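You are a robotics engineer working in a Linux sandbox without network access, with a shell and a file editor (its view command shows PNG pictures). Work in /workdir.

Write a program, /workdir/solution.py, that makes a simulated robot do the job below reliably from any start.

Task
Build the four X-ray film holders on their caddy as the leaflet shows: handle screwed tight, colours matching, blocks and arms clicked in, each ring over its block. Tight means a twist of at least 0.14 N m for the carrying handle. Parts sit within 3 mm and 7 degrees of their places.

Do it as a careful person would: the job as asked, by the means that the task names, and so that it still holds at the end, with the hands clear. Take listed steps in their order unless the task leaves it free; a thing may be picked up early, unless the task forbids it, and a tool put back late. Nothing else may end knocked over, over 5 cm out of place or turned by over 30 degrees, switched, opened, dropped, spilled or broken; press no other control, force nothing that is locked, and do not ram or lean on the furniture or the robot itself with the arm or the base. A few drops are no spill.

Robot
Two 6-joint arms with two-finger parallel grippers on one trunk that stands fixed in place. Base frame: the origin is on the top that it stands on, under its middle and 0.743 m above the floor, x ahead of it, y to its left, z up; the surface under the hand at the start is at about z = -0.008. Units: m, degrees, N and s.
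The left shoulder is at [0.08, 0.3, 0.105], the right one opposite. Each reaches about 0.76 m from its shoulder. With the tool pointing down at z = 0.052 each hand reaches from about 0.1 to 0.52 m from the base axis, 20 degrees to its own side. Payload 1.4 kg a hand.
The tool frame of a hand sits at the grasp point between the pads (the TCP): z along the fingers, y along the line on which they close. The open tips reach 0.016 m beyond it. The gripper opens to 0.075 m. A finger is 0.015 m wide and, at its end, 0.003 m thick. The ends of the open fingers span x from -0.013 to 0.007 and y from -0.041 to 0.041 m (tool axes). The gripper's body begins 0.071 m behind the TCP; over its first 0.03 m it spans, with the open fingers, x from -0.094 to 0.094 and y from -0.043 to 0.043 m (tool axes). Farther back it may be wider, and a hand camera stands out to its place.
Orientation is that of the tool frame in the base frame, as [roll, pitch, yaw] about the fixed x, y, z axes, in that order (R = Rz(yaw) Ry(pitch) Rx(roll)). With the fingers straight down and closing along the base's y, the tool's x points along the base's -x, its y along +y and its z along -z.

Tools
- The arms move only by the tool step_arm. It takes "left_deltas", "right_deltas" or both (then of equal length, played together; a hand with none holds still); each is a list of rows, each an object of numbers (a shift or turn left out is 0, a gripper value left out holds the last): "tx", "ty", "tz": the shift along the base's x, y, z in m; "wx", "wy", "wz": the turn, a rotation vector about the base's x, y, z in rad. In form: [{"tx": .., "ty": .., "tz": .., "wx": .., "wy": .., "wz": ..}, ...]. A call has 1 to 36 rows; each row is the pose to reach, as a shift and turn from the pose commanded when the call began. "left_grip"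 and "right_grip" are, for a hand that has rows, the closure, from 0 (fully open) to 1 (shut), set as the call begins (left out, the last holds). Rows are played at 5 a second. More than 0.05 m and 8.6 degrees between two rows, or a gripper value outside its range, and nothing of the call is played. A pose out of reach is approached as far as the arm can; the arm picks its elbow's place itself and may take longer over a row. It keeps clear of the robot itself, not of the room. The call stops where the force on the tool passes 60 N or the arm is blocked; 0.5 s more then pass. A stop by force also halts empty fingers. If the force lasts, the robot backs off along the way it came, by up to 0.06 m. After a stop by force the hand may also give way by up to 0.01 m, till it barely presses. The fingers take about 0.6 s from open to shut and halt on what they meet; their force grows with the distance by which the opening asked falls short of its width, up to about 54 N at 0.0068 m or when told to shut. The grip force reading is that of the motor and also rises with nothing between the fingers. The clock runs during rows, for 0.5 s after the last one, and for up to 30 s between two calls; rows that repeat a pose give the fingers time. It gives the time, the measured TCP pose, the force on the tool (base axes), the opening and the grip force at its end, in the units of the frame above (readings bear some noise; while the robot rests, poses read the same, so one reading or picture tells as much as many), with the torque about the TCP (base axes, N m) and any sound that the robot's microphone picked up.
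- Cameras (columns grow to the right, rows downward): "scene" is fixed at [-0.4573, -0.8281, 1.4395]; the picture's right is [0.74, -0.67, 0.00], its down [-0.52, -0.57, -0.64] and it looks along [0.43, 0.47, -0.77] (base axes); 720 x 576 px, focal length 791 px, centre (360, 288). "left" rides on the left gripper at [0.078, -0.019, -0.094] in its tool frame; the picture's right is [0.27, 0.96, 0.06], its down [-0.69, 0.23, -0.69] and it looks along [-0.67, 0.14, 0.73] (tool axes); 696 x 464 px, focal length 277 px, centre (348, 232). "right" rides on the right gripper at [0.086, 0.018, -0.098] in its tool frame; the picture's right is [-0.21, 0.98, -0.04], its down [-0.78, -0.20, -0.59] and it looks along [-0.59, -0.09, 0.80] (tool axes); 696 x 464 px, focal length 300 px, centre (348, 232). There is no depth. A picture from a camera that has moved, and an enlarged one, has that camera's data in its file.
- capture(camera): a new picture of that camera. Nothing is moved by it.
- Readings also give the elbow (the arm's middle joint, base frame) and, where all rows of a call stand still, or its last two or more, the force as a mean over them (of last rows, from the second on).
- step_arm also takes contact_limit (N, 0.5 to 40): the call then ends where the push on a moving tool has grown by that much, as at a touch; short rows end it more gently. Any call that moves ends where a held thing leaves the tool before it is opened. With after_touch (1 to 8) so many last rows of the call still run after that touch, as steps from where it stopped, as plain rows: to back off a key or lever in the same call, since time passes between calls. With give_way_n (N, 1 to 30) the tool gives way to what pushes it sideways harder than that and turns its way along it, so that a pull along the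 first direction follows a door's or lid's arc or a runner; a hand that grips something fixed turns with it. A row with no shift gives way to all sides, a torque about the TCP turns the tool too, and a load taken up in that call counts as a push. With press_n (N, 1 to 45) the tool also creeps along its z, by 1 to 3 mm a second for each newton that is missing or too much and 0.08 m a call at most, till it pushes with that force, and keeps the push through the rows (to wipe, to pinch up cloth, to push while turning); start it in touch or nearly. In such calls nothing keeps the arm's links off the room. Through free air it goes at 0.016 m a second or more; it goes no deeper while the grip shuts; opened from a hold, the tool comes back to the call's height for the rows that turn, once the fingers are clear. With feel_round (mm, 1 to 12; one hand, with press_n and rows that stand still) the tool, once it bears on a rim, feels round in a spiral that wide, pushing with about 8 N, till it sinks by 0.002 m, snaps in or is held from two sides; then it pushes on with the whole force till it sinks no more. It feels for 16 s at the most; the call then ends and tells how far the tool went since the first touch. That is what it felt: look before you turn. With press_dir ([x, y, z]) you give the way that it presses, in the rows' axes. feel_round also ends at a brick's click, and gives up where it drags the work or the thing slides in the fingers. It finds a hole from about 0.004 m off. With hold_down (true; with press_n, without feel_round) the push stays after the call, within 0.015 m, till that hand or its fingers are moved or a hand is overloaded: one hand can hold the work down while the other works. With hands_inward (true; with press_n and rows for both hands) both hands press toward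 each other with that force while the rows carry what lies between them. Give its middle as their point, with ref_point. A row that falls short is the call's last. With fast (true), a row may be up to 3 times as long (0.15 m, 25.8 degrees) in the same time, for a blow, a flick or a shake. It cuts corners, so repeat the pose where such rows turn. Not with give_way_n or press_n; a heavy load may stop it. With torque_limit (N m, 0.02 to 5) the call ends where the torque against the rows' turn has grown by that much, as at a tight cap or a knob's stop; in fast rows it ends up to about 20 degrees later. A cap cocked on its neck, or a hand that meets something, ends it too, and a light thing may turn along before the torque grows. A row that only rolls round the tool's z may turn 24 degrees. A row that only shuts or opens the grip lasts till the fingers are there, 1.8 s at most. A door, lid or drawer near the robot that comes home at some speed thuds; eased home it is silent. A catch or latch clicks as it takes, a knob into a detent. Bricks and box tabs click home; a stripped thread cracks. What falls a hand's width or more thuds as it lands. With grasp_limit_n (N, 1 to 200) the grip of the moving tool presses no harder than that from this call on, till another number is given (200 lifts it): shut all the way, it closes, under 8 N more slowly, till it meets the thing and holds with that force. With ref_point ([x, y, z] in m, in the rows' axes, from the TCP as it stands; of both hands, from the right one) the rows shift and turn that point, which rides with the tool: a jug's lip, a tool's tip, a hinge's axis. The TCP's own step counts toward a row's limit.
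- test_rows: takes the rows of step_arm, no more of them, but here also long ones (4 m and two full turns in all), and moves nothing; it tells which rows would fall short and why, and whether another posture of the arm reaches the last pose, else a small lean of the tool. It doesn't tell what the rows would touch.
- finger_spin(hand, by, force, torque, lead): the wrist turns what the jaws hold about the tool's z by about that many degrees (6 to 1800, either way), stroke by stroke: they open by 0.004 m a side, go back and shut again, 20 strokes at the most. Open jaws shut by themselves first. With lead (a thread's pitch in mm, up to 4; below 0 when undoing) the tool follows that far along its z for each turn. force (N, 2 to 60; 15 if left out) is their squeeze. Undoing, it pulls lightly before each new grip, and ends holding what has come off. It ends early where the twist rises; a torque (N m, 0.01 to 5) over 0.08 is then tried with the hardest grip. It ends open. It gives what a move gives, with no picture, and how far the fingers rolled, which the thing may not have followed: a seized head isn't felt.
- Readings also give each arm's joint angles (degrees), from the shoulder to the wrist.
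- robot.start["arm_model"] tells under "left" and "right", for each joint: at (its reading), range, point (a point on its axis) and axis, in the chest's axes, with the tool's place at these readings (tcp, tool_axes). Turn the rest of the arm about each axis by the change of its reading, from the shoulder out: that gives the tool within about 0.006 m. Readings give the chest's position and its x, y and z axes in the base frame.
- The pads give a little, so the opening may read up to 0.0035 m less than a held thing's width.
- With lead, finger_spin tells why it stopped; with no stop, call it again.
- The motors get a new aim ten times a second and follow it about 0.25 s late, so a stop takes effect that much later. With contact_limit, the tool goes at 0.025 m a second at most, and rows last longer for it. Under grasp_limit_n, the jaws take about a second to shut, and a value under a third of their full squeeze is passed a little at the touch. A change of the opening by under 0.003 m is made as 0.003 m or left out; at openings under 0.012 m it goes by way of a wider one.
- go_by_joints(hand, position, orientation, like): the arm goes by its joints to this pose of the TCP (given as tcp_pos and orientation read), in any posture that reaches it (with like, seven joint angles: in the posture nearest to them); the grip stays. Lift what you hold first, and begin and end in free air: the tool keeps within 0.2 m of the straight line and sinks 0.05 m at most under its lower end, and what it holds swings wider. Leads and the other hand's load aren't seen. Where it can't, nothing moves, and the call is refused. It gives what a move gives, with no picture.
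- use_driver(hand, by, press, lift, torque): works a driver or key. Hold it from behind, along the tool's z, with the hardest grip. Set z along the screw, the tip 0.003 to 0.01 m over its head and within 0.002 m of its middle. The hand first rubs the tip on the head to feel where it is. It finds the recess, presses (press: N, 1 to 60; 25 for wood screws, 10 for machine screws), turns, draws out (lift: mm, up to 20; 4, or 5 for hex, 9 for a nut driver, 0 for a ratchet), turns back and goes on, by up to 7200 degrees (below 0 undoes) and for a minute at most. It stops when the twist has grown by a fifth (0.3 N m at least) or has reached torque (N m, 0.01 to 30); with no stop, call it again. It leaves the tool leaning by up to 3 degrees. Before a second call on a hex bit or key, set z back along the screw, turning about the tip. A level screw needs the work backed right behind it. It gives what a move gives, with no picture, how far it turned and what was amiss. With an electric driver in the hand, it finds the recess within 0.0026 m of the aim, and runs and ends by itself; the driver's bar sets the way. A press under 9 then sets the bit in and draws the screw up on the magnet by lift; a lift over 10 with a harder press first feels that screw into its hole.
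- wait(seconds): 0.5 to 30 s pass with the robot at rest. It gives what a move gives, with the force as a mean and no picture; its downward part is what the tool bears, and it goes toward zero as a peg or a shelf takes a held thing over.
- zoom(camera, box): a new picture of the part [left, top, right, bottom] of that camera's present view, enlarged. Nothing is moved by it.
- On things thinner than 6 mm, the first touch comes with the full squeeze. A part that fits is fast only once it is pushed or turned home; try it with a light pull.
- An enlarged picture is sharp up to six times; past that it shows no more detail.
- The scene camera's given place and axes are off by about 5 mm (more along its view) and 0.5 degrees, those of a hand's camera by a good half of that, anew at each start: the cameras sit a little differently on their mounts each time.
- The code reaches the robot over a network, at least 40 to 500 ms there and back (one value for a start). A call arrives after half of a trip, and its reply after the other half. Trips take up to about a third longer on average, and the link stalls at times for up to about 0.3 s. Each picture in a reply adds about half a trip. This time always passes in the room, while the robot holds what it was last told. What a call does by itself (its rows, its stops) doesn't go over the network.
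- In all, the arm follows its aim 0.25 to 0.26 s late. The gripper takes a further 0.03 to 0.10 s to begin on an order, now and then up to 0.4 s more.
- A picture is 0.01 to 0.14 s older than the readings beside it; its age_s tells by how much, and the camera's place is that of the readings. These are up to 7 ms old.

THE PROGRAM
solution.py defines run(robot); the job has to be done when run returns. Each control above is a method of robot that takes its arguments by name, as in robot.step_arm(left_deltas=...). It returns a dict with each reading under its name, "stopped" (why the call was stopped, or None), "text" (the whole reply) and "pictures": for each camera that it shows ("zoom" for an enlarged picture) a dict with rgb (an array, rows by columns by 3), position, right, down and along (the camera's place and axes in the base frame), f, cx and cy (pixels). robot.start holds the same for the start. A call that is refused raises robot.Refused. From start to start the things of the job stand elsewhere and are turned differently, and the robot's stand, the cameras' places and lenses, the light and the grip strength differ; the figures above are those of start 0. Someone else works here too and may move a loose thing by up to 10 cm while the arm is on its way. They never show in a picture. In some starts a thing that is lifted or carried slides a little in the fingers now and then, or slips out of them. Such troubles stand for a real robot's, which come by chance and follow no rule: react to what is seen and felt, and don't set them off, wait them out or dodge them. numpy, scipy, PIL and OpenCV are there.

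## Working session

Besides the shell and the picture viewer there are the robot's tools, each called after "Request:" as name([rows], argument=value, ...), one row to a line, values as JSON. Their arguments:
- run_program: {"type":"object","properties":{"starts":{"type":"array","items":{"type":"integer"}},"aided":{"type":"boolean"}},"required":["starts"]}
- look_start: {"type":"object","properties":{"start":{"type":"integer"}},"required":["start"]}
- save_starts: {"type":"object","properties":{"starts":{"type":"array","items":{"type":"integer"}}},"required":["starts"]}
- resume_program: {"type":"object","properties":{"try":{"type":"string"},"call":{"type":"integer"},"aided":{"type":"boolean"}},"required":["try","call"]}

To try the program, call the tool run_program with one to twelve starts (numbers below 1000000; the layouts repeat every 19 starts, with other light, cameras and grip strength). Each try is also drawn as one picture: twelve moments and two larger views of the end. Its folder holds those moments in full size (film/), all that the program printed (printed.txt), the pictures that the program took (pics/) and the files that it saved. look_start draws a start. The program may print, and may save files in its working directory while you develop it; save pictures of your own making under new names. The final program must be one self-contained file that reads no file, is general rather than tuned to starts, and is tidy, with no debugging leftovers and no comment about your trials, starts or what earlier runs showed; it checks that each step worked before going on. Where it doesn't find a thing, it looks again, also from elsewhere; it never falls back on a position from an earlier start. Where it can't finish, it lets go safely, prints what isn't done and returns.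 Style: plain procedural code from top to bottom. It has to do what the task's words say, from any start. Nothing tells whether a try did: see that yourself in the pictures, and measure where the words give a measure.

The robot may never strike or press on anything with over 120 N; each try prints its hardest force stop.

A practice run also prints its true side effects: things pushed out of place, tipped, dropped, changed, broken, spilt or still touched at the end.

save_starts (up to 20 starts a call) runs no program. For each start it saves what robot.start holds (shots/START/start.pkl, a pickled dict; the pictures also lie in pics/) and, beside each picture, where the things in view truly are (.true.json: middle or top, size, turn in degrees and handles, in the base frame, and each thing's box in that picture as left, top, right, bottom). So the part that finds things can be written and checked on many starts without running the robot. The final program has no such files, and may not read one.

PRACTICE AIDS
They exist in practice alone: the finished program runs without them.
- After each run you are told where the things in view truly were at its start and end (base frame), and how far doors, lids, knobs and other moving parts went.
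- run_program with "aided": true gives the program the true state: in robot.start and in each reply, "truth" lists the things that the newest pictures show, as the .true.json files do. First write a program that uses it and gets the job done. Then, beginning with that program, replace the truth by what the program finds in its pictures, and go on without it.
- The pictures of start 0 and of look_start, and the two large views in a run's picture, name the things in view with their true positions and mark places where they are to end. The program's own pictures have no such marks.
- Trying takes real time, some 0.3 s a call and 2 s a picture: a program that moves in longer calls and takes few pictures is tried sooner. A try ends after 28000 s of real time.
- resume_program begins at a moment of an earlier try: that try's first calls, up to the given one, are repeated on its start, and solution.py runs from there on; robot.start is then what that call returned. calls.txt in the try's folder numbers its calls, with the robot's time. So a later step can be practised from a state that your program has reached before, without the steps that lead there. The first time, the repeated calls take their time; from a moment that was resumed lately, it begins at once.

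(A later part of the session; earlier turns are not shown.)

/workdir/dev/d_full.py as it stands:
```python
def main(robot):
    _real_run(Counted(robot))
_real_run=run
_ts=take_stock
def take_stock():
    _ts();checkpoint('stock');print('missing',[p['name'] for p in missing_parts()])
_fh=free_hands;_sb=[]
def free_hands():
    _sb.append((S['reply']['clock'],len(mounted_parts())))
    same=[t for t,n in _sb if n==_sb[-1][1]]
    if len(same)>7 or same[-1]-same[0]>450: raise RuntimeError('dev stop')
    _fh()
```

Request:
run_program(starts=[62,67,68,69,70,71,72,73,74,75,76,77])

```text
start 62: the simulator could not run this start; take another

start 67: the program ran to its end; ended at 1439 s after 744 calls; force stops 1, the hardest at 60 N; side effects: none; picture: runs/040_start67/film.png
truly, at the start (base frame, m): yellow aiming ring middle [0.357, -0.29, 0.006], turned 54.0 degrees; red aiming ring middle [0.251, 0.391, 0.006], turned 81.0 degrees; green aiming ring middle [0.38, 0.446, 0.006], turned 120.0 degrees; carrying handle middle [0.418, 0.231, 0.062], turned -75.0 degrees; blue bite block middle [0.215, 0.311, 0.006], turned 119.0 degrees; blue aiming arm middle [0.487, 0.336, 0.006], turned -130.0 degrees; yellow bite block middle [0.3, -0.157, 0.014], turned 175.0 degrees; yellow aiming arm middle [0.458, -0.237, 0.004], turned -123.0 degrees; red bite block middle [0.254, 0.216, 0.014], turned -8.0 degrees; red aiming arm middle [0.335, 0.347, 0.006], turned -86.0 degrees; green aiming arm middle [0.446, -0.315, -0.002], turned -99.0 degrees; holder caddy middle [0.356, 0.104, 0.011], turned -96.0 degrees; film holder work board middle [0.354, 0.078, 0.002], turned -96.0 degrees; leaflet middle [0.613, 0.04, 0.124], turned -96.0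 degrees; gum mask middle [0.481, 0.373, -0.236], turned -96.0 degrees; jaw work board middle [0.359, 0.077, -0.231], turned -96.0 degrees
truly, at the end (base frame, m): blue aiming ring middle [0.407, 0.161, 0.095], turned 83.0 degrees; yellow aiming ring middle [0.394, 0.038, 0.095], turned -96.0 degrees; red aiming ring middle [0.319, 0.17, 0.095], turned 84.0 degrees; green aiming ring middle [0.305, 0.047, 0.095], turned -95.0 degrees; carrying handle middle [0.356, 0.104, 0.075], turned -44.0 degrees; blue bite block middle [0.407, 0.151, 0.028], turned -97.0 degrees; blue aiming arm middle [0.41, 0.177, 0.082], turned -97.0 degrees; yellow bite block middle [0.395, 0.047, 0.028], turned -97.0 degrees; yellow aiming arm middle [0.392, 0.021, 0.082], turned -96.0 degrees; red bite block middle [0.318, 0.161, 0.028], turned -96.0 degrees; red aiming arm middle [0.321, 0.187, 0.082], turned -96.0 degrees; green bite block middle [0.306, 0.057, 0.028], turned -96.0 degrees; green aiming arm middle [0.304, 0.031, 0.082], turned -95.0 degrees; holder caddy middle [0.356, 0.104, 0.011], turned -96.0 degrees; film holder work board middle [0.354, 0.078, 0.002], turned -96.0 degrees
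The handle is screwed tight.
The green block has clicked in.
The red block has clicked in.
The yellow block has clicked in.
The blue block has clicked in.
The yellow arm has clicked in.
The blue arm has clicked in.
The green arm has clicked in.
The red arm has clicked in.
The yellow ring rests on its collar.
The blue ring rests on its collar.
The green ring rests on its collar.
The red ring rests on its collar.

start 68: the program ran to its end; ended at 1277 s after 665 calls; force stops 0; side effects: none; picture: runs/040_start68/film.png
truly, at the start (base frame, m): blue aiming ring middle [0.515, 0.286, 0.007], turned -91.0 degrees; yellow aiming ring middle [0.381, -0.402, 0.006], turned 68.0 degrees; red aiming ring middle [0.256, 0.397, 0.0], turned 11.0 degrees; green aiming ring middle [0.192, -0.347, 0.005], turned 63.0 degrees; carrying handle middle [0.432, 0.134, 0.062], turned -52.0 degrees; blue bite block middle [0.284, 0.231, 0.012], turned -150.0 degrees; blue aiming arm middle [0.429, 0.336, 0.007], turned -177.0 degrees; yellow bite block middle [0.263, -0.181, 0.016], turned 96.0 degrees; yellow aiming arm middle [0.462, -0.412, 0.004], turned -14.0 degrees; red bite block middle [0.226, 0.278, 0.014], turned -120.0 degrees; red aiming arm middle [0.392, 0.206, 0.013], turned -78.0 degrees; green bite block middle [0.323, -0.283, 0.016], turned 163.0 degrees; green aiming arm middle [0.499, -0.28, 0.004], turned -36.0 degrees; film holder work board middle [0.363, -0.016, 0.004], turned -92.0 degrees; holder caddy middle [0.364, 0.01, 0.013], turned -92.0 degrees; leaflet middle [0.618, -0.027, 0.126], turned -92.0 degrees
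truly, at the end (base frame, m): blue aiming ring middle [0.411, 0.068, 0.096], turned 88.0 degrees; yellow aiming ring middle [0.405, -0.053, 0.096], turned -93.0 degrees; red aiming ring middle [0.324, 0.073, 0.096], turned 87.0 degrees; green aiming ring middle [0.318, -0.049, 0.096], turned -94.0 degrees; carrying handle middle [0.365, 0.01, 0.075], turned -15.0 degrees; blue bite block middle [0.411, 0.059, 0.029], turned -92.0 degrees; blue aiming arm middle [0.412, 0.084, 0.082], turned -92.0 degrees; yellow bite block middle [0.406, -0.044, 0.029], turned -93.0 degrees; yellow aiming arm middle [0.405, -0.07, 0.082], turned -93.0 degrees; red bite block middle [0.324, 0.063, 0.029], turned -93.0 degrees; red aiming arm middle [0.325, 0.089, 0.082], turned -93.0 degrees; green bite block middle [0.318, -0.04, 0.029], turned -93.0 degrees; green aiming arm middle [0.316, -0.065, 0.082], turned -94.0 degrees
The handle is screwed tight.
The green block has clicked in.
Trying again because the red block is not where it was
The red block has clicked in.
The yellow block has clicked in.
The blue block has clicked in.
The yellow arm has clicked in.
The blue arm has clicked in.
The green arm has clicked in.
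The red arm has clicked in.
The yellow ring rests on its collar.
The blue ring rests on its collar.
The green ring rests on its collar.
The red ring rests on its collar.

start 69: the program ran to its end; ended at 1228 s after 659 calls; force stops 0; side effects: none; picture: runs/040_start69/film.png
truly, at the start (base frame, m): blue aiming ring middle [0.485, 0.294, 0.006], turned -1.0 degrees; yellow aiming ring middle [0.473, -0.379, 0.004], turned -149.0 degrees; red aiming ring middle [0.181, 0.311, 0.005], turned 6.0 degrees; green aiming ring middle [0.223, -0.466, -0.001], turned 98.0 degrees; carrying handle middle [0.369, 0.134, 0.062], turned -81.0 degrees; blue bite block middle [0.18, 0.019, 0.008], turned -83.0 degrees; blue aiming arm middle [0.373, 0.36, 0.002], turned 44.0 degrees; yellow bite block middle [0.269, -0.244, 0.015], turned -45.0 degrees; yellow aiming arm middle [0.276, -0.278, 0.008], turned -167.0 degrees; red bite block middle [0.171, 0.136, 0.012], turned 137.0 degrees; red aiming arm middle [0.31, 0.204, 0.007], turned 164.0 degrees; green bite block middle [0.205, -0.187, 0.015], turned -110.0 degrees; green aiming arm middle [0.371, -0.257, 0.044], turned 130.0 degrees; film holder work board middle [0.325, -0.045, 0.004], turned -93.0 degrees; holder caddy middle [0.326, -0.018, 0.013], turned -93.0 degrees; leaflet middle [0.59, -0.039, 0.125], turned -92.0 degrees
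truly, at the end (base frame, m): blue aiming ring middle [0.372, 0.04, 0.096], turned 87.0 degrees; yellow aiming ring middle [0.366, -0.082, 0.096], turned -93.0 degrees; red aiming ring middle [0.283, 0.044, 0.096], turned 88.0 degrees; green aiming ring middle [0.278, -0.078, 0.096], turned -92.0 degrees; carrying handle middle [0.325, -0.019, 0.076], turned 130.0 degrees; blue bite block middle [0.371, 0.031, 0.029], turned -92.0 degrees; blue aiming arm middle [0.372, 0.057, 0.082], turned -93.0 degrees; yellow bite block middle [0.367, -0.073, 0.029], turned -93.0 degrees; yellow aiming arm middle [0.365, -0.098, 0.082], turned -93.0 degrees; red bite block middle [0.283, 0.035, 0.029], turned -92.0 degrees; red aiming arm middle [0.284, 0.061, 0.082], turned -92.0 degrees; green bite block middle [0.278, -0.069, 0.029], turned -93.0 degrees; green aiming arm middle [0.277, -0.094, 0.082], turned -92.0 degrees
The handle is screwed tight.
The green block has clicked in.
The red block has clicked in.
The yellow block has clicked in.
The blue block has clicked in.
Trying again because the yellow arm lies otherwise than it did
The yellow arm has clicked in.
The blue arm has clicked in.
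The green arm has clicked in.
The red arm has clicked in.
The yellow ring rests on its collar.
The blue ring rests on its collar.
The green ring rests on its collar.
The red ring rests on its collar.

start 70: the program ran to its end; ended at 1424 s after 676 calls; force stops 0; side effects: none; picture: runs/040_start70/film.png
truly, at the start (base frame, m): blue aiming ring middle [0.426, 0.309, 0.007], turned -51.0 degrees; yellow aiming ring middle [0.356, -0.379, 0.007], turned -66.0 degrees; red aiming ring middle [0.162, 0.121, -0.001], turned 140.0 degrees; green aiming ring middle [0.186, -0.363, 0.007], turned -49.0 degrees; carrying handle middle [0.444, 0.108, 0.063], turned -160.0 degrees; blue bite block middle [0.327, -0.247, 0.011], turned 180.0 degrees; blue aiming arm middle [0.339, 0.325, 0.005], turned 2.0 degrees; yellow bite block middle [0.288, 0.182, 0.015], turned -58.0 degrees; yellow aiming arm middle [0.42, -0.344, 0.007], turned -176.0 degrees; red bite block middle [0.243, -0.2, 0.015], turned -33.0 degrees; red aiming arm middle [0.404, 0.204, 0.017], turned 92.0 degrees; green bite block middle [0.304, 0.265, 0.015], turned 144.0 degrees; green aiming arm middle [0.308, -0.165, 0.007], turned -130.0 degrees; film holder work board middle [0.355, -0.043, 0.003], turned -96.0 degrees; holder caddy middle [0.358, -0.016, 0.012], turned -96.0 degrees; leaflet middle [0.609, -0.068, 0.125], turned -96.0 degrees
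truly, at the end (base frame, m): blue aiming ring middle [0.409, 0.041, 0.097], turned 84.0 degrees; yellow aiming ring middle [0.396, -0.083, 0.097], turned -97.0 degrees; red aiming ring middle [0.32, 0.05, 0.097], turned 86.0 degrees; green aiming ring middle [0.307, -0.073, 0.097], turned -97.0 degrees; carrying handle middle [0.358, -0.016, 0.076], turned -116.0 degrees; blue bite block middle [0.408, 0.031, 0.029], turned -96.0 degrees; blue aiming arm middle [0.411, 0.057, 0.083], turned -96.0 degrees; yellow bite block middle [0.397, -0.073, 0.029], turned -97.0 degrees; yellow aiming arm middle [0.394, -0.099, 0.083], turned -97.0 degrees; red bite block middle [0.319, 0.041, 0.029], turned -96.0 degrees; red aiming arm middle [0.321, 0.067, 0.083], turned -94.0 degrees; green bite block middle [0.308, -0.064, 0.029], turned -96.0 degrees; green aiming arm middle [0.305, -0.09, 0.083], turned -97.0 degrees
The handle is screwed tight.
The green block has clicked in.
The red block has clicked in.
Trying again because the caddy is not where it was
The yellow block has clicked in.
Trying again because the blue block lies otherwise than it did
The blue block has clicked in.
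The yellow arm has clicked in.
The blue arm has clicked in.
The green arm has clicked in.
The red arm has clicked in.
The yellow ring rests on its collar.
The blue ring rests on its collar.
The green ring rests on its collar.
The red ring rests on its collar.

start 71: the program ran to its end; ended at 1330 s after 682 calls; force stops 0; side effects: none; picture: runs/040_start71/film.png
truly, at the start (base frame, m): blue aiming ring middle [0.425, 0.431, 0.006], turned 158.0 degrees; yellow aiming ring middle [0.443, -0.314, 0.007], turned -93.0 degrees; red aiming ring middle [0.242, 0.356, 0.009], turned 179.0 degrees; green aiming ring middle [0.192, -0.341, 0.009], turned 179.0 degrees; carrying handle middle [0.354, 0.217, 0.066], turned 68.0 degrees; blue aiming arm middle [0.4, 0.277, 0.056], turned -2.0 degrees; yellow bite block middle [0.371, -0.282, 0.018], turned 89.0 degrees; yellow aiming arm middle [0.314, -0.291, 0.01], turned 170.0 degrees; red bite block middle [0.163, 0.253, 0.018], turned 90.0 degrees; red aiming arm middle [0.301, 0.275, 0.01], turned 31.0 degrees; green bite block middle [0.216, -0.204, 0.018], turned 54.0 degrees; green aiming arm middle [0.287, -0.212, 0.01], turned -27.0 degrees; holder caddy middle [0.298, 0.06, 0.015], turned -92.0 degrees; film holder work board middle [0.297, 0.033, 0.006], turned -92.0 degrees; leaflet middle [0.557, 0.016, 0.128], turned -92.0 degrees; jaw work board middle [0.302, 0.033, -0.226], turned -92.0 degrees
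truly, at the end (base frame, m): blue aiming ring middle [0.345, 0.121, 0.1], turned 89.0 degrees; yellow aiming ring middle [0.342, -0.003, 0.1], turned -91.0 degrees; red aiming ring middle [0.255, 0.123, 0.1], turned 89.0 degrees; green aiming ring middle [0.253, -0.002, 0.1], turned -90.0 degrees; carrying handle middle [0.299, 0.06, 0.079], turned -116.0 degrees; blue bite block middle [0.345, 0.111, 0.032], turned -91.0 degrees; blue aiming arm middle [0.345, 0.137, 0.086], turned -91.0 degrees; yellow bite block middle [0.343, 0.006, 0.032], turned -91.0 degrees; yellow aiming arm middle [0.342, -0.02, 0.086], turned -91.0 degrees; red bite block middle [0.255, 0.113, 0.032], turned -91.0 degrees; red aiming arm middle [0.255, 0.139, 0.086], turned -91.0 degrees; green bite block middle [0.253, 0.008, 0.032], turned -91.0 degrees; green aiming arm middle [0.253, -0.018, 0.086], turned -90.0 degrees; holder caddy middle [0.299, 0.06, 0.015], turned -91.0 degrees
The handle is screwed tight.
The green block has clicked in.
The red block has clicked in.
The yellow block has clicked in.
Trying again because the blue block lies otherwise than it did
The blue block has clicked in.
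The yellow arm has clicked in.
The blue arm has clicked in.
The green arm has clicked in.
Trying again because the right arm did not get where it was sent
The red arm has clicked in.
Trying again because the yellow ring is not where it was
The yellow ring rests on its collar.
The blue ring rests on its collar.
The green ring rests on its collar.
The red ring rests on its collar.

start 72: the program ran to its end; ended at 1309 s after 646 calls; force stops 0; side effects: none; picture: runs/040_start72/film.png
truly, at the start (base frame, m): blue aiming ring middle [0.326, -0.207, 0.011], turned 37.0 degrees; yellow aiming ring middle [0.438, 0.5, 0.011], turned -43.0 degrees; red aiming ring middle [0.236, 0.459, 0.011], turned 87.0 degrees; green aiming ring middle [0.218, -0.292, 0.008], turned 44.0 degrees; carrying handle middle [0.393, 0.291, 0.068], turned 82.0 degrees; blue aiming arm middle [0.387, 0.324, 0.013], turned 108.0 degrees; yellow bite block middle [0.476, -0.295, 0.016], turned -22.0 degrees; yellow aiming arm middle [0.393, -0.138, 0.013], turned -153.0 degrees; red bite block middle [0.147, 0.192, 0.012], turned -120.0 degrees; red aiming arm middle [0.33, 0.33, 0.011], turned 18.0 degrees; green bite block middle [0.134, -0.082, 0.012], turned -5.0 degrees; green aiming arm middle [0.508, -0.145, 0.008], turned -180.0 degrees; holder caddy middle [0.357, 0.139, 0.016], turned -90.0 degrees; film holder work board middle [0.357, 0.112, 0.007], turned -90.0 degrees; leaflet middle [0.626, 0.126, 0.129], turned -90.0 degrees
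truly, at the end (base frame, m): blue aiming ring middle [0.403, 0.202, 0.103], turned 90.0 degrees; yellow aiming ring middle [0.403, 0.075, 0.103], turned -90.0 degrees; red aiming ring middle [0.312, 0.202, 0.103], turned 89.0 degrees; green aiming ring middle [0.311, 0.075, 0.103], turned -91.0 degrees; carrying handle middle [0.357, 0.139, 0.082], turned -18.0 degrees; blue bite block middle [0.403, 0.192, 0.033], turned -90.0 degrees; blue aiming arm middle [0.403, 0.219, 0.089], turned -90.0 degrees; yellow bite block middle [0.403, 0.085, 0.033], turned -91.0 degrees; yellow aiming arm middle [0.403, 0.058, 0.089], turned -90.0 degrees; red bite block middle [0.311, 0.192, 0.033], turned -90.0 degrees; red aiming arm middle [0.312, 0.219, 0.089], turned -91.0 degrees; green bite block middle [0.311, 0.085, 0.033], turned -90.0 degrees; green aiming arm middle [0.311, 0.058, 0.089], turned -91.0 degrees; holder caddy middle [0.357, 0.139, 0.016], turned -90.0 degrees; film holder work board middle [0.357, 0.112, 0.007], turned -90.0 degrees; leaflet middle [0.626, 0.126, 0.129], turned -90.0 degrees
The handle is screwed tight.
The green block has clicked in.
The red block has clicked in.
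The yellow block has clicked in.
The blue block has clicked in.
The yellow arm has clicked in.
Trying again because the blue arm lies otherwise than it did
The blue arm has clicked in.
Trying again because the right arm did not get where it was sent
The green arm has clicked in.
The red arm has clicked in.
The yellow ring rests on its collar.
The blue ring rests on its collar.
The green ring rests on its collar.
The red ring rests on its collar.

start 73: the program ran to its end; ended at 1546 s after 760 calls; force stops 0; side effects: none; picture: runs/040_start73/film.png
truly, at the start (base frame, m): blue aiming ring middle [0.495, 0.268, 0.005], turned 135.0 degrees; yellow aiming ring middle [0.386, -0.473, 0.003], turned -174.0 degrees; red aiming ring middle [0.234, 0.313, 0.006], turned -47.0 degrees; green aiming ring middle [0.132, -0.464, -0.002], turned 13.0 degrees; carrying handle middle [0.396, 0.086, 0.062], turned 59.0 degrees; blue bite block middle [0.085, 0.073, 0.002], turned 155.0 degrees; blue aiming arm middle [0.333, 0.271, 0.006], turned -5.0 degrees; yellow bite block middle [0.291, -0.38, 0.014], turned -109.0 degrees; yellow aiming arm middle [0.405, -0.391, 0.004], turned -76.0 degrees; red aiming arm middle [0.405, 0.306, 0.003], turned 55.0 degrees; green bite block middle [0.189, -0.191, 0.014], turned 176.0 degrees; green aiming arm middle [0.235, -0.416, 0.006], turned 62.0 degrees; film holder work board middle [0.303, -0.065, 0.002], turned -97.0 degrees; leaflet middle [0.572, -0.082, 0.124], turned -97.0 degrees; holder caddy middle [0.307, -0.039, 0.011], turned -97.0 degrees
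truly, at the end (base frame, m): blue aiming ring middle [0.36, 0.018, 0.096], turned 83.0 degrees; yellow aiming ring middle [0.345, -0.106, 0.096], turned -97.0 degrees; red aiming ring middle [0.27, 0.028, 0.096], turned 83.0 degrees; green aiming ring middle [0.256, -0.095, 0.096], turned -96.0 degrees; carrying handle middle [0.308, -0.039, 0.075], turned 34.0 degrees; blue bite block middle [0.359, 0.008, 0.028], turned -97.0 degrees; blue aiming arm middle [0.362, 0.034, 0.082], turned -97.0 degrees; yellow bite block middle [0.346, -0.096, 0.028], turned -97.0 degrees; yellow aiming arm middle [0.343, -0.122, 0.082], turned -97.0 degrees; red bite block middle [0.269, 0.019, 0.028], turned -97.0 degrees; red aiming arm middle [0.273, 0.045, 0.082], turned -97.0 degrees; green bite block middle [0.257, -0.086, 0.028], turned -97.0 degrees; green aiming arm middle [0.254, -0.112, 0.082], turned -96.0 degrees; leaflet middle [0.572, -0.082, 0.124], turned -97.0 degrees; film holder work board middle [0.303, -0.066, 0.002], turned -97.0 degrees
The handle is screwed tight.
The green block has clicked in.
The red block has clicked in.
The yellow block has clicked in.
Trying again because the blue block lies otherwise than it did
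The blue block has clicked in.
The yellow arm has clicked in.
Trying again because the blue arm lies otherwise than it did
The blue arm has clicked in.
The green arm has clicked in.
The red arm has clicked in.
The yellow ring rests on its collar.
The blue ring rests on its collar.
The green ring rests on its collar.
The red ring rests on its collar.

start 74: the program ran to its end; ended at 1766 s after 913 calls; force stops 0; side effects: none; picture: runs/040_start74/film.png
truly, at the start (base frame, m): blue aiming ring middle [0.397, 0.539, 0.006], turned 28.0 degrees; yellow aiming ring middle [0.296, -0.178, 0.01], turned -131.0 degrees; red aiming ring middle [0.228, 0.534, 0.008], turned 115.0 degrees; green aiming ring middle [0.227, -0.234, 0.01], turned 80.0 degrees; carrying handle middle [0.381, 0.288, 0.065], turned 168.0 degrees; blue bite block middle [0.18, 0.307, 0.011], turned -67.0 degrees; blue aiming arm middle [0.47, 0.431, 0.008], turned -15.0 degrees; yellow bite block middle [0.473, -0.136, 0.018], turned -61.0 degrees; yellow aiming arm middle [0.48, -0.228, 0.008], turned 162.0 degrees; red bite block middle [0.246, 0.397, 0.019], turned 32.0 degrees; red aiming arm middle [0.318, 0.44, 0.011], turned 178.0 degrees; green aiming arm middle [0.398, -0.205, 0.011], turned -165.0 degrees; holder caddy middle [0.329, 0.164, 0.016], turned -90.0 degrees; film holder work board middle [0.329, 0.138, 0.007], turned -90.0 degrees; leaflet middle [0.59, 0.143, 0.129], turned -91.0 degrees; gum mask middle [0.422, 0.442, -0.231], turned -90.0 degrees
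truly, at the end (base frame, m): blue aiming ring middle [0.407, 0.213, 0.098], turned 78.0 degrees; yellow aiming ring middle [0.381, 0.095, 0.098], turned -104.0 degrees; red aiming ring middle [0.322, 0.232, 0.098], turned 77.0 degrees; green aiming ring middle [0.296, 0.114, 0.098], turned -103.0 degrees; carrying handle middle [0.352, 0.164, 0.078], turned -103.0 degrees; blue bite block middle [0.405, 0.204, 0.032], turned -102.0 degrees; blue aiming arm middle [0.411, 0.229, 0.085], turned -102.0 degrees; yellow bite block middle [0.383, 0.104, 0.032], turned -103.0 degrees; yellow aiming arm middle [0.377, 0.08, 0.085], turned -104.0 degrees; red bite block middle [0.32, 0.223, 0.032], turned -103.0 degrees; red aiming arm middle [0.325, 0.248, 0.085], turned -103.0 degrees; green bite block middle [0.298, 0.123, 0.032], turned -102.0 degrees; green aiming arm middle [0.292, 0.098, 0.085], turned -103.0 degrees; holder caddy middle [0.352, 0.164, 0.016], turned -102.0 degrees; leaflet middle [0.59, 0.143, 0.129], turned -91.0 degrees; film holder work board middle [0.329, 0.137, 0.007], turned -90.0 degrees
The handle is screwed tight.
The green block has clicked in.
The red block has clicked in.
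Trying again because the left arm did not get where it was sent
Trying again because the caddy is not where it was
The yellow block has clicked in.
Trying again because the blue block lies otherwise than it did
The blue block has clicked in.
The yellow arm has clicked in.
Trying again because there is no room for the hand at the blue arm
Trying again because the blue arm lies otherwise than it did
Trying again because there is no room for the hand at the blue arm
Trying again because the blue arm lies otherwise than it did
Trying again because the caddy is not where it was
Trying again because the caddy is not where it was
The blue arm has clicked in.
The green arm has clicked in.
The red arm has clicked in.
The yellow ring rests on its collar.
The blue ring rests on its collar.
The green ring rests on its collar.
The red ring rests on its collar.

start 75: the program ran to its end; ended at 1638 s after 768 calls; force stops 0; side effects: none; picture: runs/040_start75/film.png
truly, at the start (base frame, m): blue aiming ring middle [0.507, 0.315, 0.006], turned -92.0 degrees; yellow aiming ring middle [0.284, -0.301, 0.006], turned -103.0 degrees; red aiming ring middle [0.281, 0.366, 0.003], turned 114.0 degrees; green aiming ring middle [0.399, -0.36, 0.006], turned 140.0 degrees; carrying handle middle [0.444, 0.129, 0.061], turned -50.0 degrees; blue bite block middle [0.217, 0.242, 0.006], turned 106.0 degrees; blue aiming arm middle [0.533, 0.213, 0.002], turned 67.0 degrees; yellow bite block middle [0.327, -0.193, 0.014], turned 143.0 degrees; yellow aiming arm middle [0.516, -0.351, -0.002], turned 132.0 degrees; red bite block middle [0.207, 0.095, 0.007], turned 167.0 degrees; red aiming arm middle [0.362, 0.172, 0.006], turned -2.0 degrees; green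 bite block middle [0.148, -0.227, 0.007], turned -84.0 degrees; green aiming arm middle [0.411, -0.279, 0.006], turned 6.0 degrees; film holder work board middle [0.363, -0.037, 0.002], turned -93.0 degrees; holder caddy middle [0.364, -0.01, 0.011], turned -93.0 degrees; leaflet middle [0.63, -0.059, 0.124], turned -94.0 degrees
truly, at the end (base frame, m): blue aiming ring middle [0.411, 0.048, 0.095], turned 88.0 degrees; yellow aiming ring middle [0.406, -0.075, 0.095], turned -93.0 degrees; red aiming ring middle [0.323, 0.052, 0.095], turned 87.0 degrees; green aiming ring middle [0.317, -0.071, 0.095], turned -90.0 degrees; carrying handle middle [0.364, -0.011, 0.074], turned 148.0 degrees; blue bite block middle [0.411, 0.038, 0.027], turned -92.0 degrees; blue aiming arm middle [0.412, 0.064, 0.081], turned -92.0 degrees; yellow bite block middle [0.406, -0.065, 0.027], turned -93.0 degrees; yellow aiming arm middle [0.405, -0.091, 0.081], turned -93.0 degrees; red bite block middle [0.322, 0.042, 0.027], turned -93.0 degrees; red aiming arm middle [0.324, 0.068, 0.081], turned -93.0 degrees; green bite block middle [0.318, -0.061, 0.027], turned -92.0 degrees; green aiming arm middle [0.317, -0.087, 0.081], turned -90.0 degrees
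The handle is screwed tight.
The green block has clicked in.
The red block has clicked in.
The yellow block has clicked in.
The blue block has clicked in.
The yellow arm has clicked in.
The blue arm has clicked in.
The green arm has clicked in.
The red arm has clicked in.
The yellow ring rests on its collar.
The blue ring rests on its collar.
The green ring rests on its collar.
The red ring rests on its collar.

start 76: the program ran to its end; ended at 1425 s after 673 calls; force stops 0; side effects: none; picture: runs/040_start76/film.png
truly, at the start (base frame, m): blue aiming ring middle [0.439, 0.355, 0.007], turned -138.0 degrees; yellow aiming ring middle [0.406, -0.342, 0.007], turned 7.0 degrees; red aiming ring middle [0.178, 0.389, 0.004], turned 93.0 degrees; green aiming ring middle [0.274, -0.374, 0.006], turned -88.0 degrees; carrying handle middle [0.375, 0.196, 0.064], turned 35.0 degrees; blue bite block middle [0.172, 0.294, 0.007], turned 154.0 degrees; blue aiming arm middle [0.472, 0.261, 0.004], turned 174.0 degrees; yellow bite block middle [0.319, -0.224, 0.015], turned -146.0 degrees; yellow aiming arm middle [0.489, -0.375, 0.001], turned 80.0 degrees; red bite block middle [0.27, 0.284, 0.015], turned 26.0 degrees; red aiming arm middle [0.331, 0.424, 0.003], turned -143.0 degrees; green bite block middle [0.075, -0.144, 0.008], turned 168.0 degrees; green aiming arm middle [0.498, -0.241, 0.004], turned -177.0 degrees; goods tray middle [0.398, -0.336, -0.119], turned -91.0 degrees; holder caddy middle [0.341, 0.046, 0.013], turned -89.0 degrees; film holder work board middle [0.341, 0.019, 0.003], turned -89.0 degrees
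truly, at the end (base frame, m): blue aiming ring middle [0.387, 0.11, 0.098], turned 91.0 degrees; yellow aiming ring middle [0.388, -0.016, 0.098], turned -90.0 degrees; red aiming ring middle [0.296, 0.109, 0.098], turned 91.0 degrees; green aiming ring middle [0.297, -0.017, 0.098], turned -91.0 degrees; carrying handle middle [0.342, 0.046, 0.078], turned 152.0 degrees; blue bite block middle [0.387, 0.1, 0.029], turned -89.0 degrees; blue aiming arm middle [0.386, 0.127, 0.084], turned -89.0 degrees; yellow bite block middle [0.388, -0.006, 0.029], turned -90.0 degrees; yellow aiming arm middle [0.388, -0.033, 0.084], turned -90.0 degrees; red bite block middle [0.296, 0.099, 0.029], turned -89.0 degrees; red aiming arm middle [0.295, 0.126, 0.084], turned -89.0 degrees; green bite block middle [0.297, -0.007, 0.029], turned -89.0 degrees; green aiming arm middle [0.297, -0.034, 0.084], turned -91.0 degrees; goods tray middle [0.398, -0.336, -0.119], turned -91.0 degrees; holder caddy middle [0.342, 0.046, 0.013], turned -89.0 degrees
The handle is screwed tight.
The green block has clicked in.
Trying again because the red block lies otherwise than it did
The red block has clicked in.
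The yellow block has clicked in.
The blue block has clicked in.
Trying again because the yellow arm lies otherwise than it did
The yellow arm has clicked in.
The blue arm has clicked in.
The green arm has clicked in.
The red arm has clicked in.
The yellow ring rests on its collar.
The blue ring rests on its collar.
The green ring rests on its collar.
The red ring rests on its collar.

start 77: the program ran to its end; ended at 1658 s after 749 calls; force stops 0; side effects: none; picture: runs/040_start77/film.png
truly, at the start (base frame, m): blue aiming ring middle [0.518, 0.293, 0.005], turned 174.0 degrees; yellow aiming ring middle [0.371, -0.449, 0.001], turned -174.0 degrees; red aiming ring middle [0.151, -0.4, 0.002], turned -175.0 degrees; green aiming ring middle [0.281, 0.299, 0.005], turned 164.0 degrees; carrying handle middle [0.402, 0.107, 0.06], turned -148.0 degrees; blue bite block middle [0.167, 0.095, 0.002], turned 51.0 degrees; blue aiming arm middle [0.351, 0.206, 0.005], turned -1.0 degrees; yellow bite block middle [0.471, -0.385, 0.006], turned 78.0 degrees; yellow aiming arm middle [0.379, -0.367, 0.005], turned 33.0 degrees; red bite block middle [0.161, 0.182, 0.006], turned 176.0 degrees; red aiming arm middle [0.455, 0.218, 0.005], turned -11.0 degrees; green aiming arm middle [0.308, -0.185, 0.005], turned -126.0 degrees; leaflet middle [0.603, -0.112, 0.124], turned -99.0 degrees; film holder work board middle [0.348, -0.042, 0.002], turned -97.0 degrees; holder caddy middle [0.351, -0.016, 0.011], turned -97.0 degrees
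truly, at the end (base frame, m): blue aiming ring middle [0.402, 0.039, 0.093], turned 81.0 degrees; yellow aiming ring middle [0.387, -0.082, 0.093], turned -98.0 degrees; red aiming ring middle [0.314, 0.049, 0.093], turned 83.0 degrees; green aiming ring middle [0.3, -0.071, 0.093], turned -98.0 degrees; carrying handle middle [0.351, -0.016, 0.073], turned -142.0 degrees; blue bite block middle [0.401, 0.029, 0.026], turned -97.0 degrees; blue aiming arm middle [0.404, 0.055, 0.08], turned -99.0 degrees; yellow bite block middle [0.388, -0.072, 0.026], turned -97.0 degrees; yellow aiming arm middle [0.385, -0.098, 0.08], turned -98.0 degrees; red bite block middle [0.314, 0.04, 0.026], turned -97.0 degrees; red aiming arm middle [0.317, 0.065, 0.08], turned -97.0 degrees; green bite block middle [0.301, -0.062, 0.026], turned -97.0 degrees; green aiming arm middle [0.298, -0.087, 0.08], turned -98.0 degrees; leaflet middle [0.603, -0.112, 0.124], turned -99.0 degrees
The handle is screwed tight.
The green block has clicked in.
The red block has clicked in.
The yellow block has clicked in.
Trying again because the blue block lies otherwise than it did
The blue block has clicked in.
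The yellow arm has clicked in.
The blue arm has clicked in.
The green arm has clicked in.
The red arm has clicked in.
The yellow ring rests on its collar.
The blue ring rests on its collar.
The green ring rests on its collar.
The red ring rests on its collar.
```

```bash
cd /workdir/runs; ls 040_start74; grep -n "go_by_joints\|stop" 040_start74/calls.txt 040_start67/calls.txt 040_start71/calls.txt 040_start72/calls.txt 040_start70/calls.txt| head -20; ls 040_start74/film | tr '\n' ' '; ls 040_start74/pics/*.png | wc -l; grep -c "capture\|zoom" 040_start74/calls.txt; grep -c "capture\|zoom" 040_start67/calls.txt;  ls 040_start67/pics/*.png | wc -l
```

```text
calls.txt
film
film.png
pics
printed.txt
solution.py
040_start74/calls.txt:4:4 6.4 s go_by_joints
040_start74/calls.txt:6:6 9.2 s go_by_joints
040_start74/calls.txt:166:166 352.2 s go_by_joints
040_start74/calls.txt:234:234 459.7 s go_by_joints
040_start74/calls.txt:237:237 466.6 s go_by_joints
040_start67/calls.txt:4:4 6.8 s go_by_joints
040_start67/calls.txt:6:6 9.8 s go_by_joints
040_start67/calls.txt:137:137 241.6 s go_by_joints
040_start67/calls.txt:190:190 391.8 s go_by_joints
040_start67/calls.txt:231:231 470.3 s go_by_joints
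040_start67/calls.txt:729:729 1413.9 s go_by_joints
040_start71/calls.txt:4:4 6.6 s go_by_joints
040_start71/calls.txt:6:6 9.5 s go_by_joints
040_start71/calls.txt:160:160 366.4 s go_by_joints
040_start71/calls.txt:175:175 388.3 s go_by_joints
040_start71/calls.txt:489:489 997.6 s go_by_joints
040_start71/calls.txt:584:584 1166.7 s go_by_joints
040_start72/calls.txt:4:4 6.7 s go_by_joints
040_start72/calls.txt:6:6 9.7 s go_by_joints
040_start72/calls.txt:157:157 343.9 s go_by_joints
00_0s.png 01_67s.png 02_103s.png 03_174s.png 04_289s.png 05_402s.png 06_620s.png 07_812s.png 08_1017s.png 09_1253s.png 10_1463s.png 11_1766s.png 243
240
208
211
```

View /workdir/runs/040_start74/film.png

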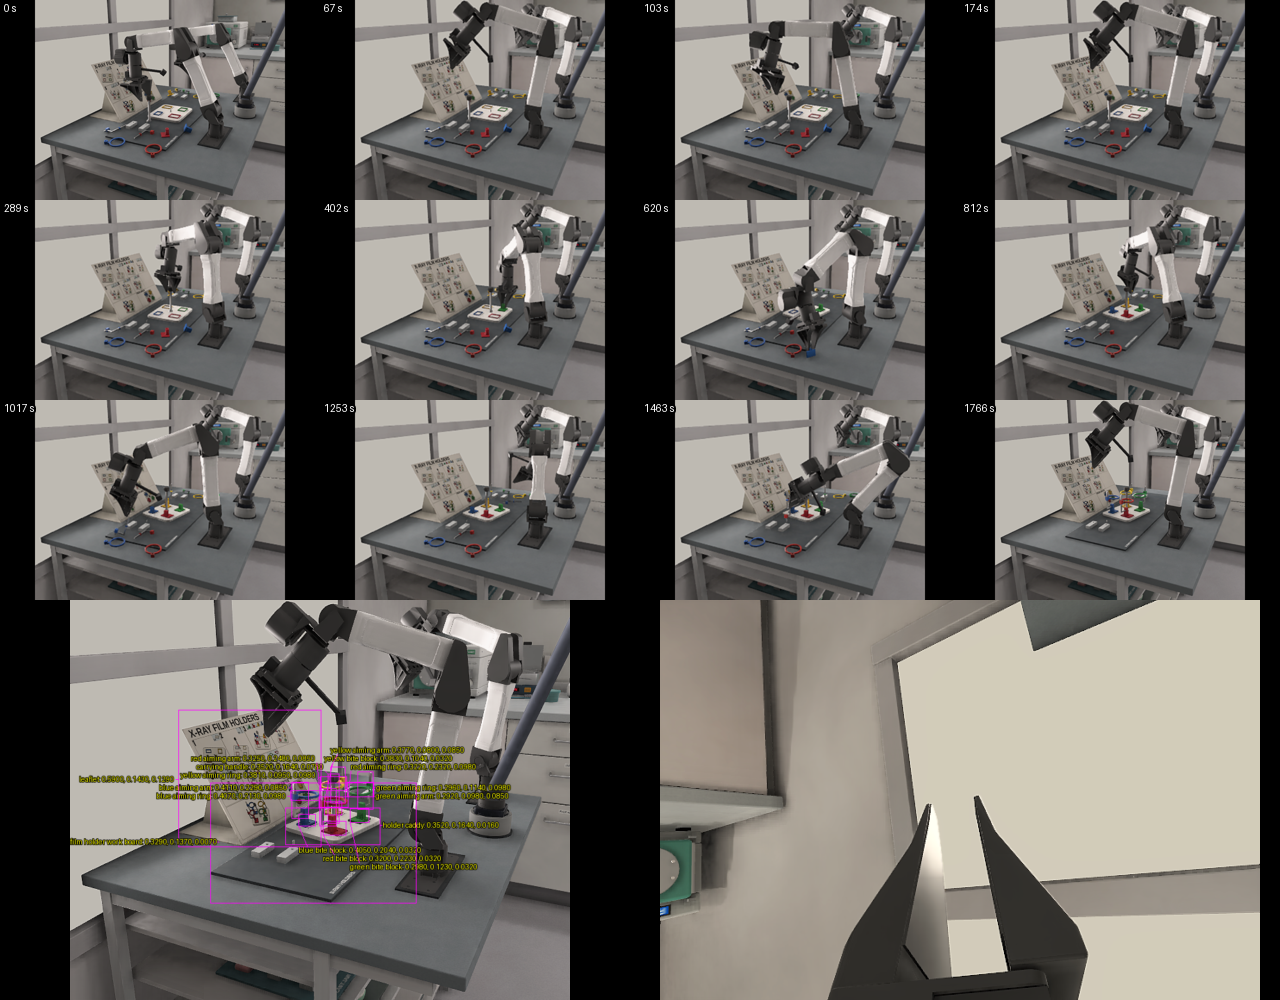

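```bash
cd /workdir/dev; sed -n 215,252p ../runs/040_start74/calls.txt | awk '{printf "%s:%s:%s ",$1,$2,$4}'; echo; echo; sed -n 715,744p ../runs/040_start67/calls.txt | awk '{printf "%s:%s:%s ",$1,$2,$4}'; echo; echo; sed -n 125,140p ../runs/040_start67/calls.txt | awk '{printf "%s:%s:%s ",$1,$2,$4}'; echo;  sed -n 184,193p ../runs/040_start67/calls.txt | awk '{printf "%s:%s:%s ",$1,$2,$4}'; echo; sed -n 220,234p ../runs/040_start67/calls.txt | awk '{printf "%s:%s:%s ",$1,$2,$4}'; echo; A=$(awk '$4=="capture" && $1>=210 && $1<=262{print $1}' ../runs/040_start74/calls.txt | head -6); echo $A; ./show 3 0.62 040_start74 $A
```

```text
215:431.4:zoom 216:431.6:capture 217:434.6:step_arm 218:437.4:step_arm 219:437.5:zoom 220:437.6:capture 221:439.8:step_arm 222:441.0:step_arm 223:442.9:step_arm 224:444.9:step_arm 225:446.9:step_arm 226:447.9:step_arm 227:448.7:step_arm 228:449.7:step_arm 229:451.3:step_arm 230:452.3:step_arm 231:453.3:step_arm 232:455.3:step_arm 233:458.9:step_arm 234:459.7:go_by_joints 235:462.6:step_arm 236:465.8:step_arm 237:466.6:go_by_joints 238:466.7:zoom 239:469.7:step_arm 240:471.3:step_arm 241:472.7:step_arm 242:474.1:step_arm 243:475.9:step_arm 244:477.1:step_arm 245:480.9:step_arm 246:481.0:zoom 247:483.9:step_arm 248:485.2:step_arm 249:486.2:step_arm 250:487.4:step_arm 251:489.0:step_arm 252:490.4:step_arm 

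715:1387.5:capture 716:1391.1:step_arm 717:1392.3:step_arm 718:1395.0:step_arm 719:1396.1:step_arm 720:1397.4:step_arm 721:1400.5:step_arm 722:1400.8:zoom 723:1405.7:step_arm 724:1405.9:zoom 725:1409.0:step_arm 726:1410.5:step_arm 727:1412.0:step_arm 728:1413.0:step_arm 729:1413.9:go_by_joints 730:1415.8:step_arm 731:1419.4:step_arm 732:1419.6:zoom 733:1419.9:capture 734:1423.4:step_arm 735:1423.6:zoom 736:1423.9:capture 737:1427.0:step_arm 738:1428.1:step_arm 739:1431.0:step_arm 740:1432.1:step_arm 741:1433.2:step_arm 742:1436.3:step_arm 743:1436.5:zoom 744:1439.4:step_arm 

125:218.9:capture 126:222.1:step_arm 127:225.0:step_arm 128:228.0:step_arm 129:228.2:zoom 130:228.5:capture 131:231.5:step_arm 132:231.7:zoom 133:232.1:capture 134:235.0:step_arm 135:236.1:step_arm 136:240.7:step_arm 137:241.6:go_by_joints 138:242.7:step_arm 139:244.0:step_arm 140:245.4:step_arm 
184:377.7:step_arm 185:378.8:step_arm 186:385.1:step_arm 187:386.4:step_arm 188:388.1:step_arm 189:390.8:step_arm 190:391.8:go_by_joints 191:392.9:step_arm 192:394.2:step_arm 193:395.7:step_arm 
220:445.4:step_arm 221:446.7:step_arm 222:448.8:step_arm 223:450.9:step_arm 224:452.6:step_arm 225:453.7:step_arm 226:455.0:step_arm 227:457.0:step_arm 228:458.2:step_arm 229:462.8:step_arm 230:469.4:step_arm 231:470.3:go_by_joints 232:470.5:zoom 233:473.7:step_arm 234:475.4:step_arm 
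216 220
```

View /tmp/m.png

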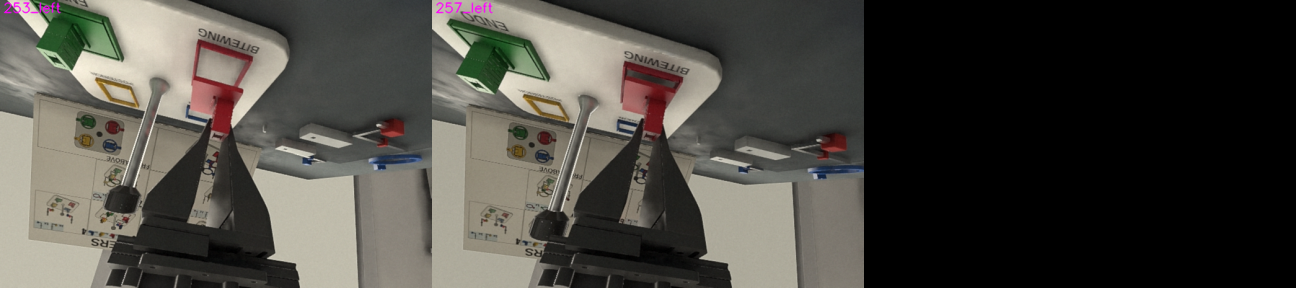

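```bash
cd /workdir/dev; cp ../solution.py /tmp/final_040.py; ./mk d_full.py
```

```text
(no output)
```

Request:
run_program(starts=[74,67], aided=true)

```text
start 74: the program ran to its end; ended at 744 s after 413 calls; force stops 0; side effects: none; picture: runs/041_start74/film.png
truly, at the start (base frame, m): blue aiming ring middle [0.397, 0.539, 0.006], turned 28.0 degrees; yellow aiming ring middle [0.296, -0.178, 0.01], turned -131.0 degrees; red aiming ring middle [0.228, 0.534, 0.008], turned 115.0 degrees; green aiming ring middle [0.227, -0.234, 0.01], turned 80.0 degrees; carrying handle middle [0.381, 0.288, 0.065], turned 168.0 degrees; blue bite block middle [0.18, 0.307, 0.011], turned -67.0 degrees; blue aiming arm middle [0.47, 0.431, 0.008], turned -15.0 degrees; yellow bite block middle [0.473, -0.136, 0.018], turned -61.0 degrees; yellow aiming arm middle [0.48, -0.228, 0.008], turned 162.0 degrees; red bite block middle [0.246, 0.397, 0.019], turned 32.0 degrees; red aiming arm middle [0.318, 0.44, 0.011], turned 178.0 degrees; green aiming arm middle [0.398, -0.205, 0.011], turned -165.0 degrees; holder caddy middle [0.329, 0.164, 0.016], turned -90.0 degrees; film holder work board middle [0.329, 0.138, 0.007], turned -90.0 degrees; leaflet middle [0.59, 0.143, 0.129], turned -91.0 degrees; gum mask middle [0.422, 0.442, -0.231], turned -90.0 degrees
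truly, at the end (base frame, m): blue aiming ring middle [0.397, 0.539, 0.006], turned 29.0 degrees; yellow aiming ring middle [0.296, -0.178, 0.01], turned -131.0 degrees; red aiming ring middle [0.228, 0.534, 0.007], turned 115.0 degrees; carrying handle middle [0.367, 0.156, 0.078], turned -118.0 degrees; blue bite block middle [0.18, 0.307, 0.011], turned -67.0 degrees; blue aiming arm middle [0.47, 0.431, 0.008], turned -15.0 degrees; yellow bite block middle [0.474, -0.136, 0.018], turned -60.0 degrees; yellow aiming arm middle [0.48, -0.228, 0.008], turned 162.0 degrees; red bite block middle [0.344, 0.219, 0.033], turned -112.0 degrees; red aiming arm middle [0.319, 0.44, 0.011], turned 178.0 degrees; green bite block middle [0.308, 0.124, 0.032], turned -111.0 degrees; green aiming arm middle [0.398, -0.205, 0.011], turned -165.0 degrees; holder caddy middle [0.367, 0.156, 0.016], turned -111.0 degrees; leaflet middle [0.59, 0.143, 0.129], turned -91.0 degrees; film holder work board middle [0.329, 0.138, 0.007], turned -90.0 degrees
CRASH

start 67: the program ran to its end; ended at 1646 s after 789 calls; force stops 0; side effects: none; picture: runs/041_start67/film.png
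truly, at the start (base frame, m): yellow aiming ring middle [0.357, -0.29, 0.006], turned 54.0 degrees; red aiming ring middle [0.251, 0.391, 0.006], turned 81.0 degrees; green aiming ring middle [0.38, 0.446, 0.006], turned 120.0 degrees; carrying handle middle [0.418, 0.231, 0.062], turned -75.0 degrees; blue bite block middle [0.215, 0.311, 0.006], turned 119.0 degrees; blue aiming arm middle [0.487, 0.336, 0.006], turned -130.0 degrees; yellow bite block middle [0.3, -0.157, 0.014], turned 175.0 degrees; yellow aiming arm middle [0.458, -0.237, 0.004], turned -123.0 degrees; red bite block middle [0.254, 0.216, 0.014], turned -8.0 degrees; red aiming arm middle [0.335, 0.347, 0.006], turned -86.0 degrees; green aiming arm middle [0.446, -0.315, -0.002], turned -99.0 degrees; holder caddy middle [0.356, 0.104, 0.011], turned -96.0 degrees; film holder work board middle [0.354, 0.078, 0.002], turned -96.0 degrees; leaflet middle [0.613, 0.04, 0.124], turned -96.0 degrees; gum mask middle [0.481, 0.373, -0.236], turned -96.0 degrees; jaw work board middle [0.359, 0.077, -0.231], turned -96.0 degrees
truly, at the end (base frame, m): blue aiming ring middle [0.408, 0.16, 0.095], turned 84.0 degrees; yellow aiming ring middle [0.394, 0.038, 0.095], turned -96.0 degrees; red aiming ring middle [0.319, 0.17, 0.095], turned 84.0 degrees; green aiming ring middle [0.305, 0.047, 0.095], turned -95.0 degrees; carrying handle middle [0.356, 0.104, 0.075], turned 58.0 degrees; blue bite block middle [0.407, 0.151, 0.028], turned -96.0 degrees; blue aiming arm middle [0.409, 0.177, 0.082], turned -96.0 degrees; yellow bite block middle [0.395, 0.047, 0.028], turned -97.0 degrees; yellow aiming arm middle [0.392, 0.021, 0.082], turned -96.0 degrees; red bite block middle [0.318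, 0.161, 0.028], turned -96.0 degrees; red aiming arm middle [0.32, 0.187, 0.082], turned -96.0 degrees; green bite block middle [0.306, 0.057, 0.028], turned -96.0 degrees; green aiming arm middle [0.304, 0.031, 0.082], turned -95.0 degrees; holder caddy middle [0.356, 0.104, 0.011], turned -96.0 degrees; film holder work board middle [0.354, 0.078, 0.002], turned -96.0 degrees
```

```bash
cd /workdir/dev; ./fin; ./sb 041; ./lg 041_start74 205 240 | cut -c1-170
```

```text
unused globals set()
2303 lines, longest 133
# 041_start67 1833 1643 788 
 missing ['red ring'] @114
 tight 1290 0.57 @201
 The handle is screwed tight. @205
 S:blue block lies otherwise than it did @286,288
 S:yellow arm is not in fingers as it should be @337
 right arm did not get where it was sent @342
 S:yellow arm lies otherwise than it did @352
# 041_start74 
 tight 1440 0.54 @144
 The handle is screwed tight. @148
 S:red block lies otherwise than it did @175
 !! row 3 (row 3: arm would meet robot's body; short by 0.004 m and 1.0 degrees) @195
 !! row 1 (row 1: arm would meet robot's body; short by 0.003 m and 1.0 degrees) @196
 !! row 2 (row 2: arm would meet robot's body; short by 0.006 m and 1.0 degrees) @197
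 S:left arm did not get where it was sent @204
 S:caddy is not where it was @208
 S:red block is not where it was @214
 S:red block was not found @264,314,364,413
 len(same)>7 or same[-1]-same[0]>450: raise RuntimeError('dev stop') @if
 dev stop @RuntimeError:
208 work [ 0.32 0.8 0.03 -0. 0. 0.19] 0.08
208 SETBACK the caddy is not where it was
212 work [-0.09 0.11 0.1 -0.02 0.01 -0.04] 0.90
212 plan left w20 lean +8>+7 SEAT [0.1 0.4|0.0 0.4]
214 fit ['red block'] 0.00 0.00 [286.45 215.86 17.11] up [ 0. -0. 1.]
214 fit ['red block'] 0.04 0.03 [350.28 241.98 33.6 ] up [-0.99 -0. -0.1 ]
214 SETBACK the red block is not where it was
216 fit ['red block'] 0.36 0.36 [344.74 222.25 16.33] up [ 0.01 -0.01 1. ]
218 fit ['red block'] 0.06 0.05 [338.69 232.83 43.57] up [-0.03 0.03 -1. ]
221 fit ['red block'] 0.01 0.00 [349.95 212.6 31.89] up [ 0.8 0. -0.6]
224 fit ['red block'] 0.42 0.29 [340.35 204.33 47.4 ] up [-0.58 -0.64 -0.5 ]
225 fit ['red block'] 0.25 0.15 [352.21 247.11 34.86] up [ 0.09 0.87 -0.48]
228 fit ['red block'] 0.12 0.10 [340.76 222.26 23.62] up [ 0.2 -0.15 0.97]
233 sync right
```

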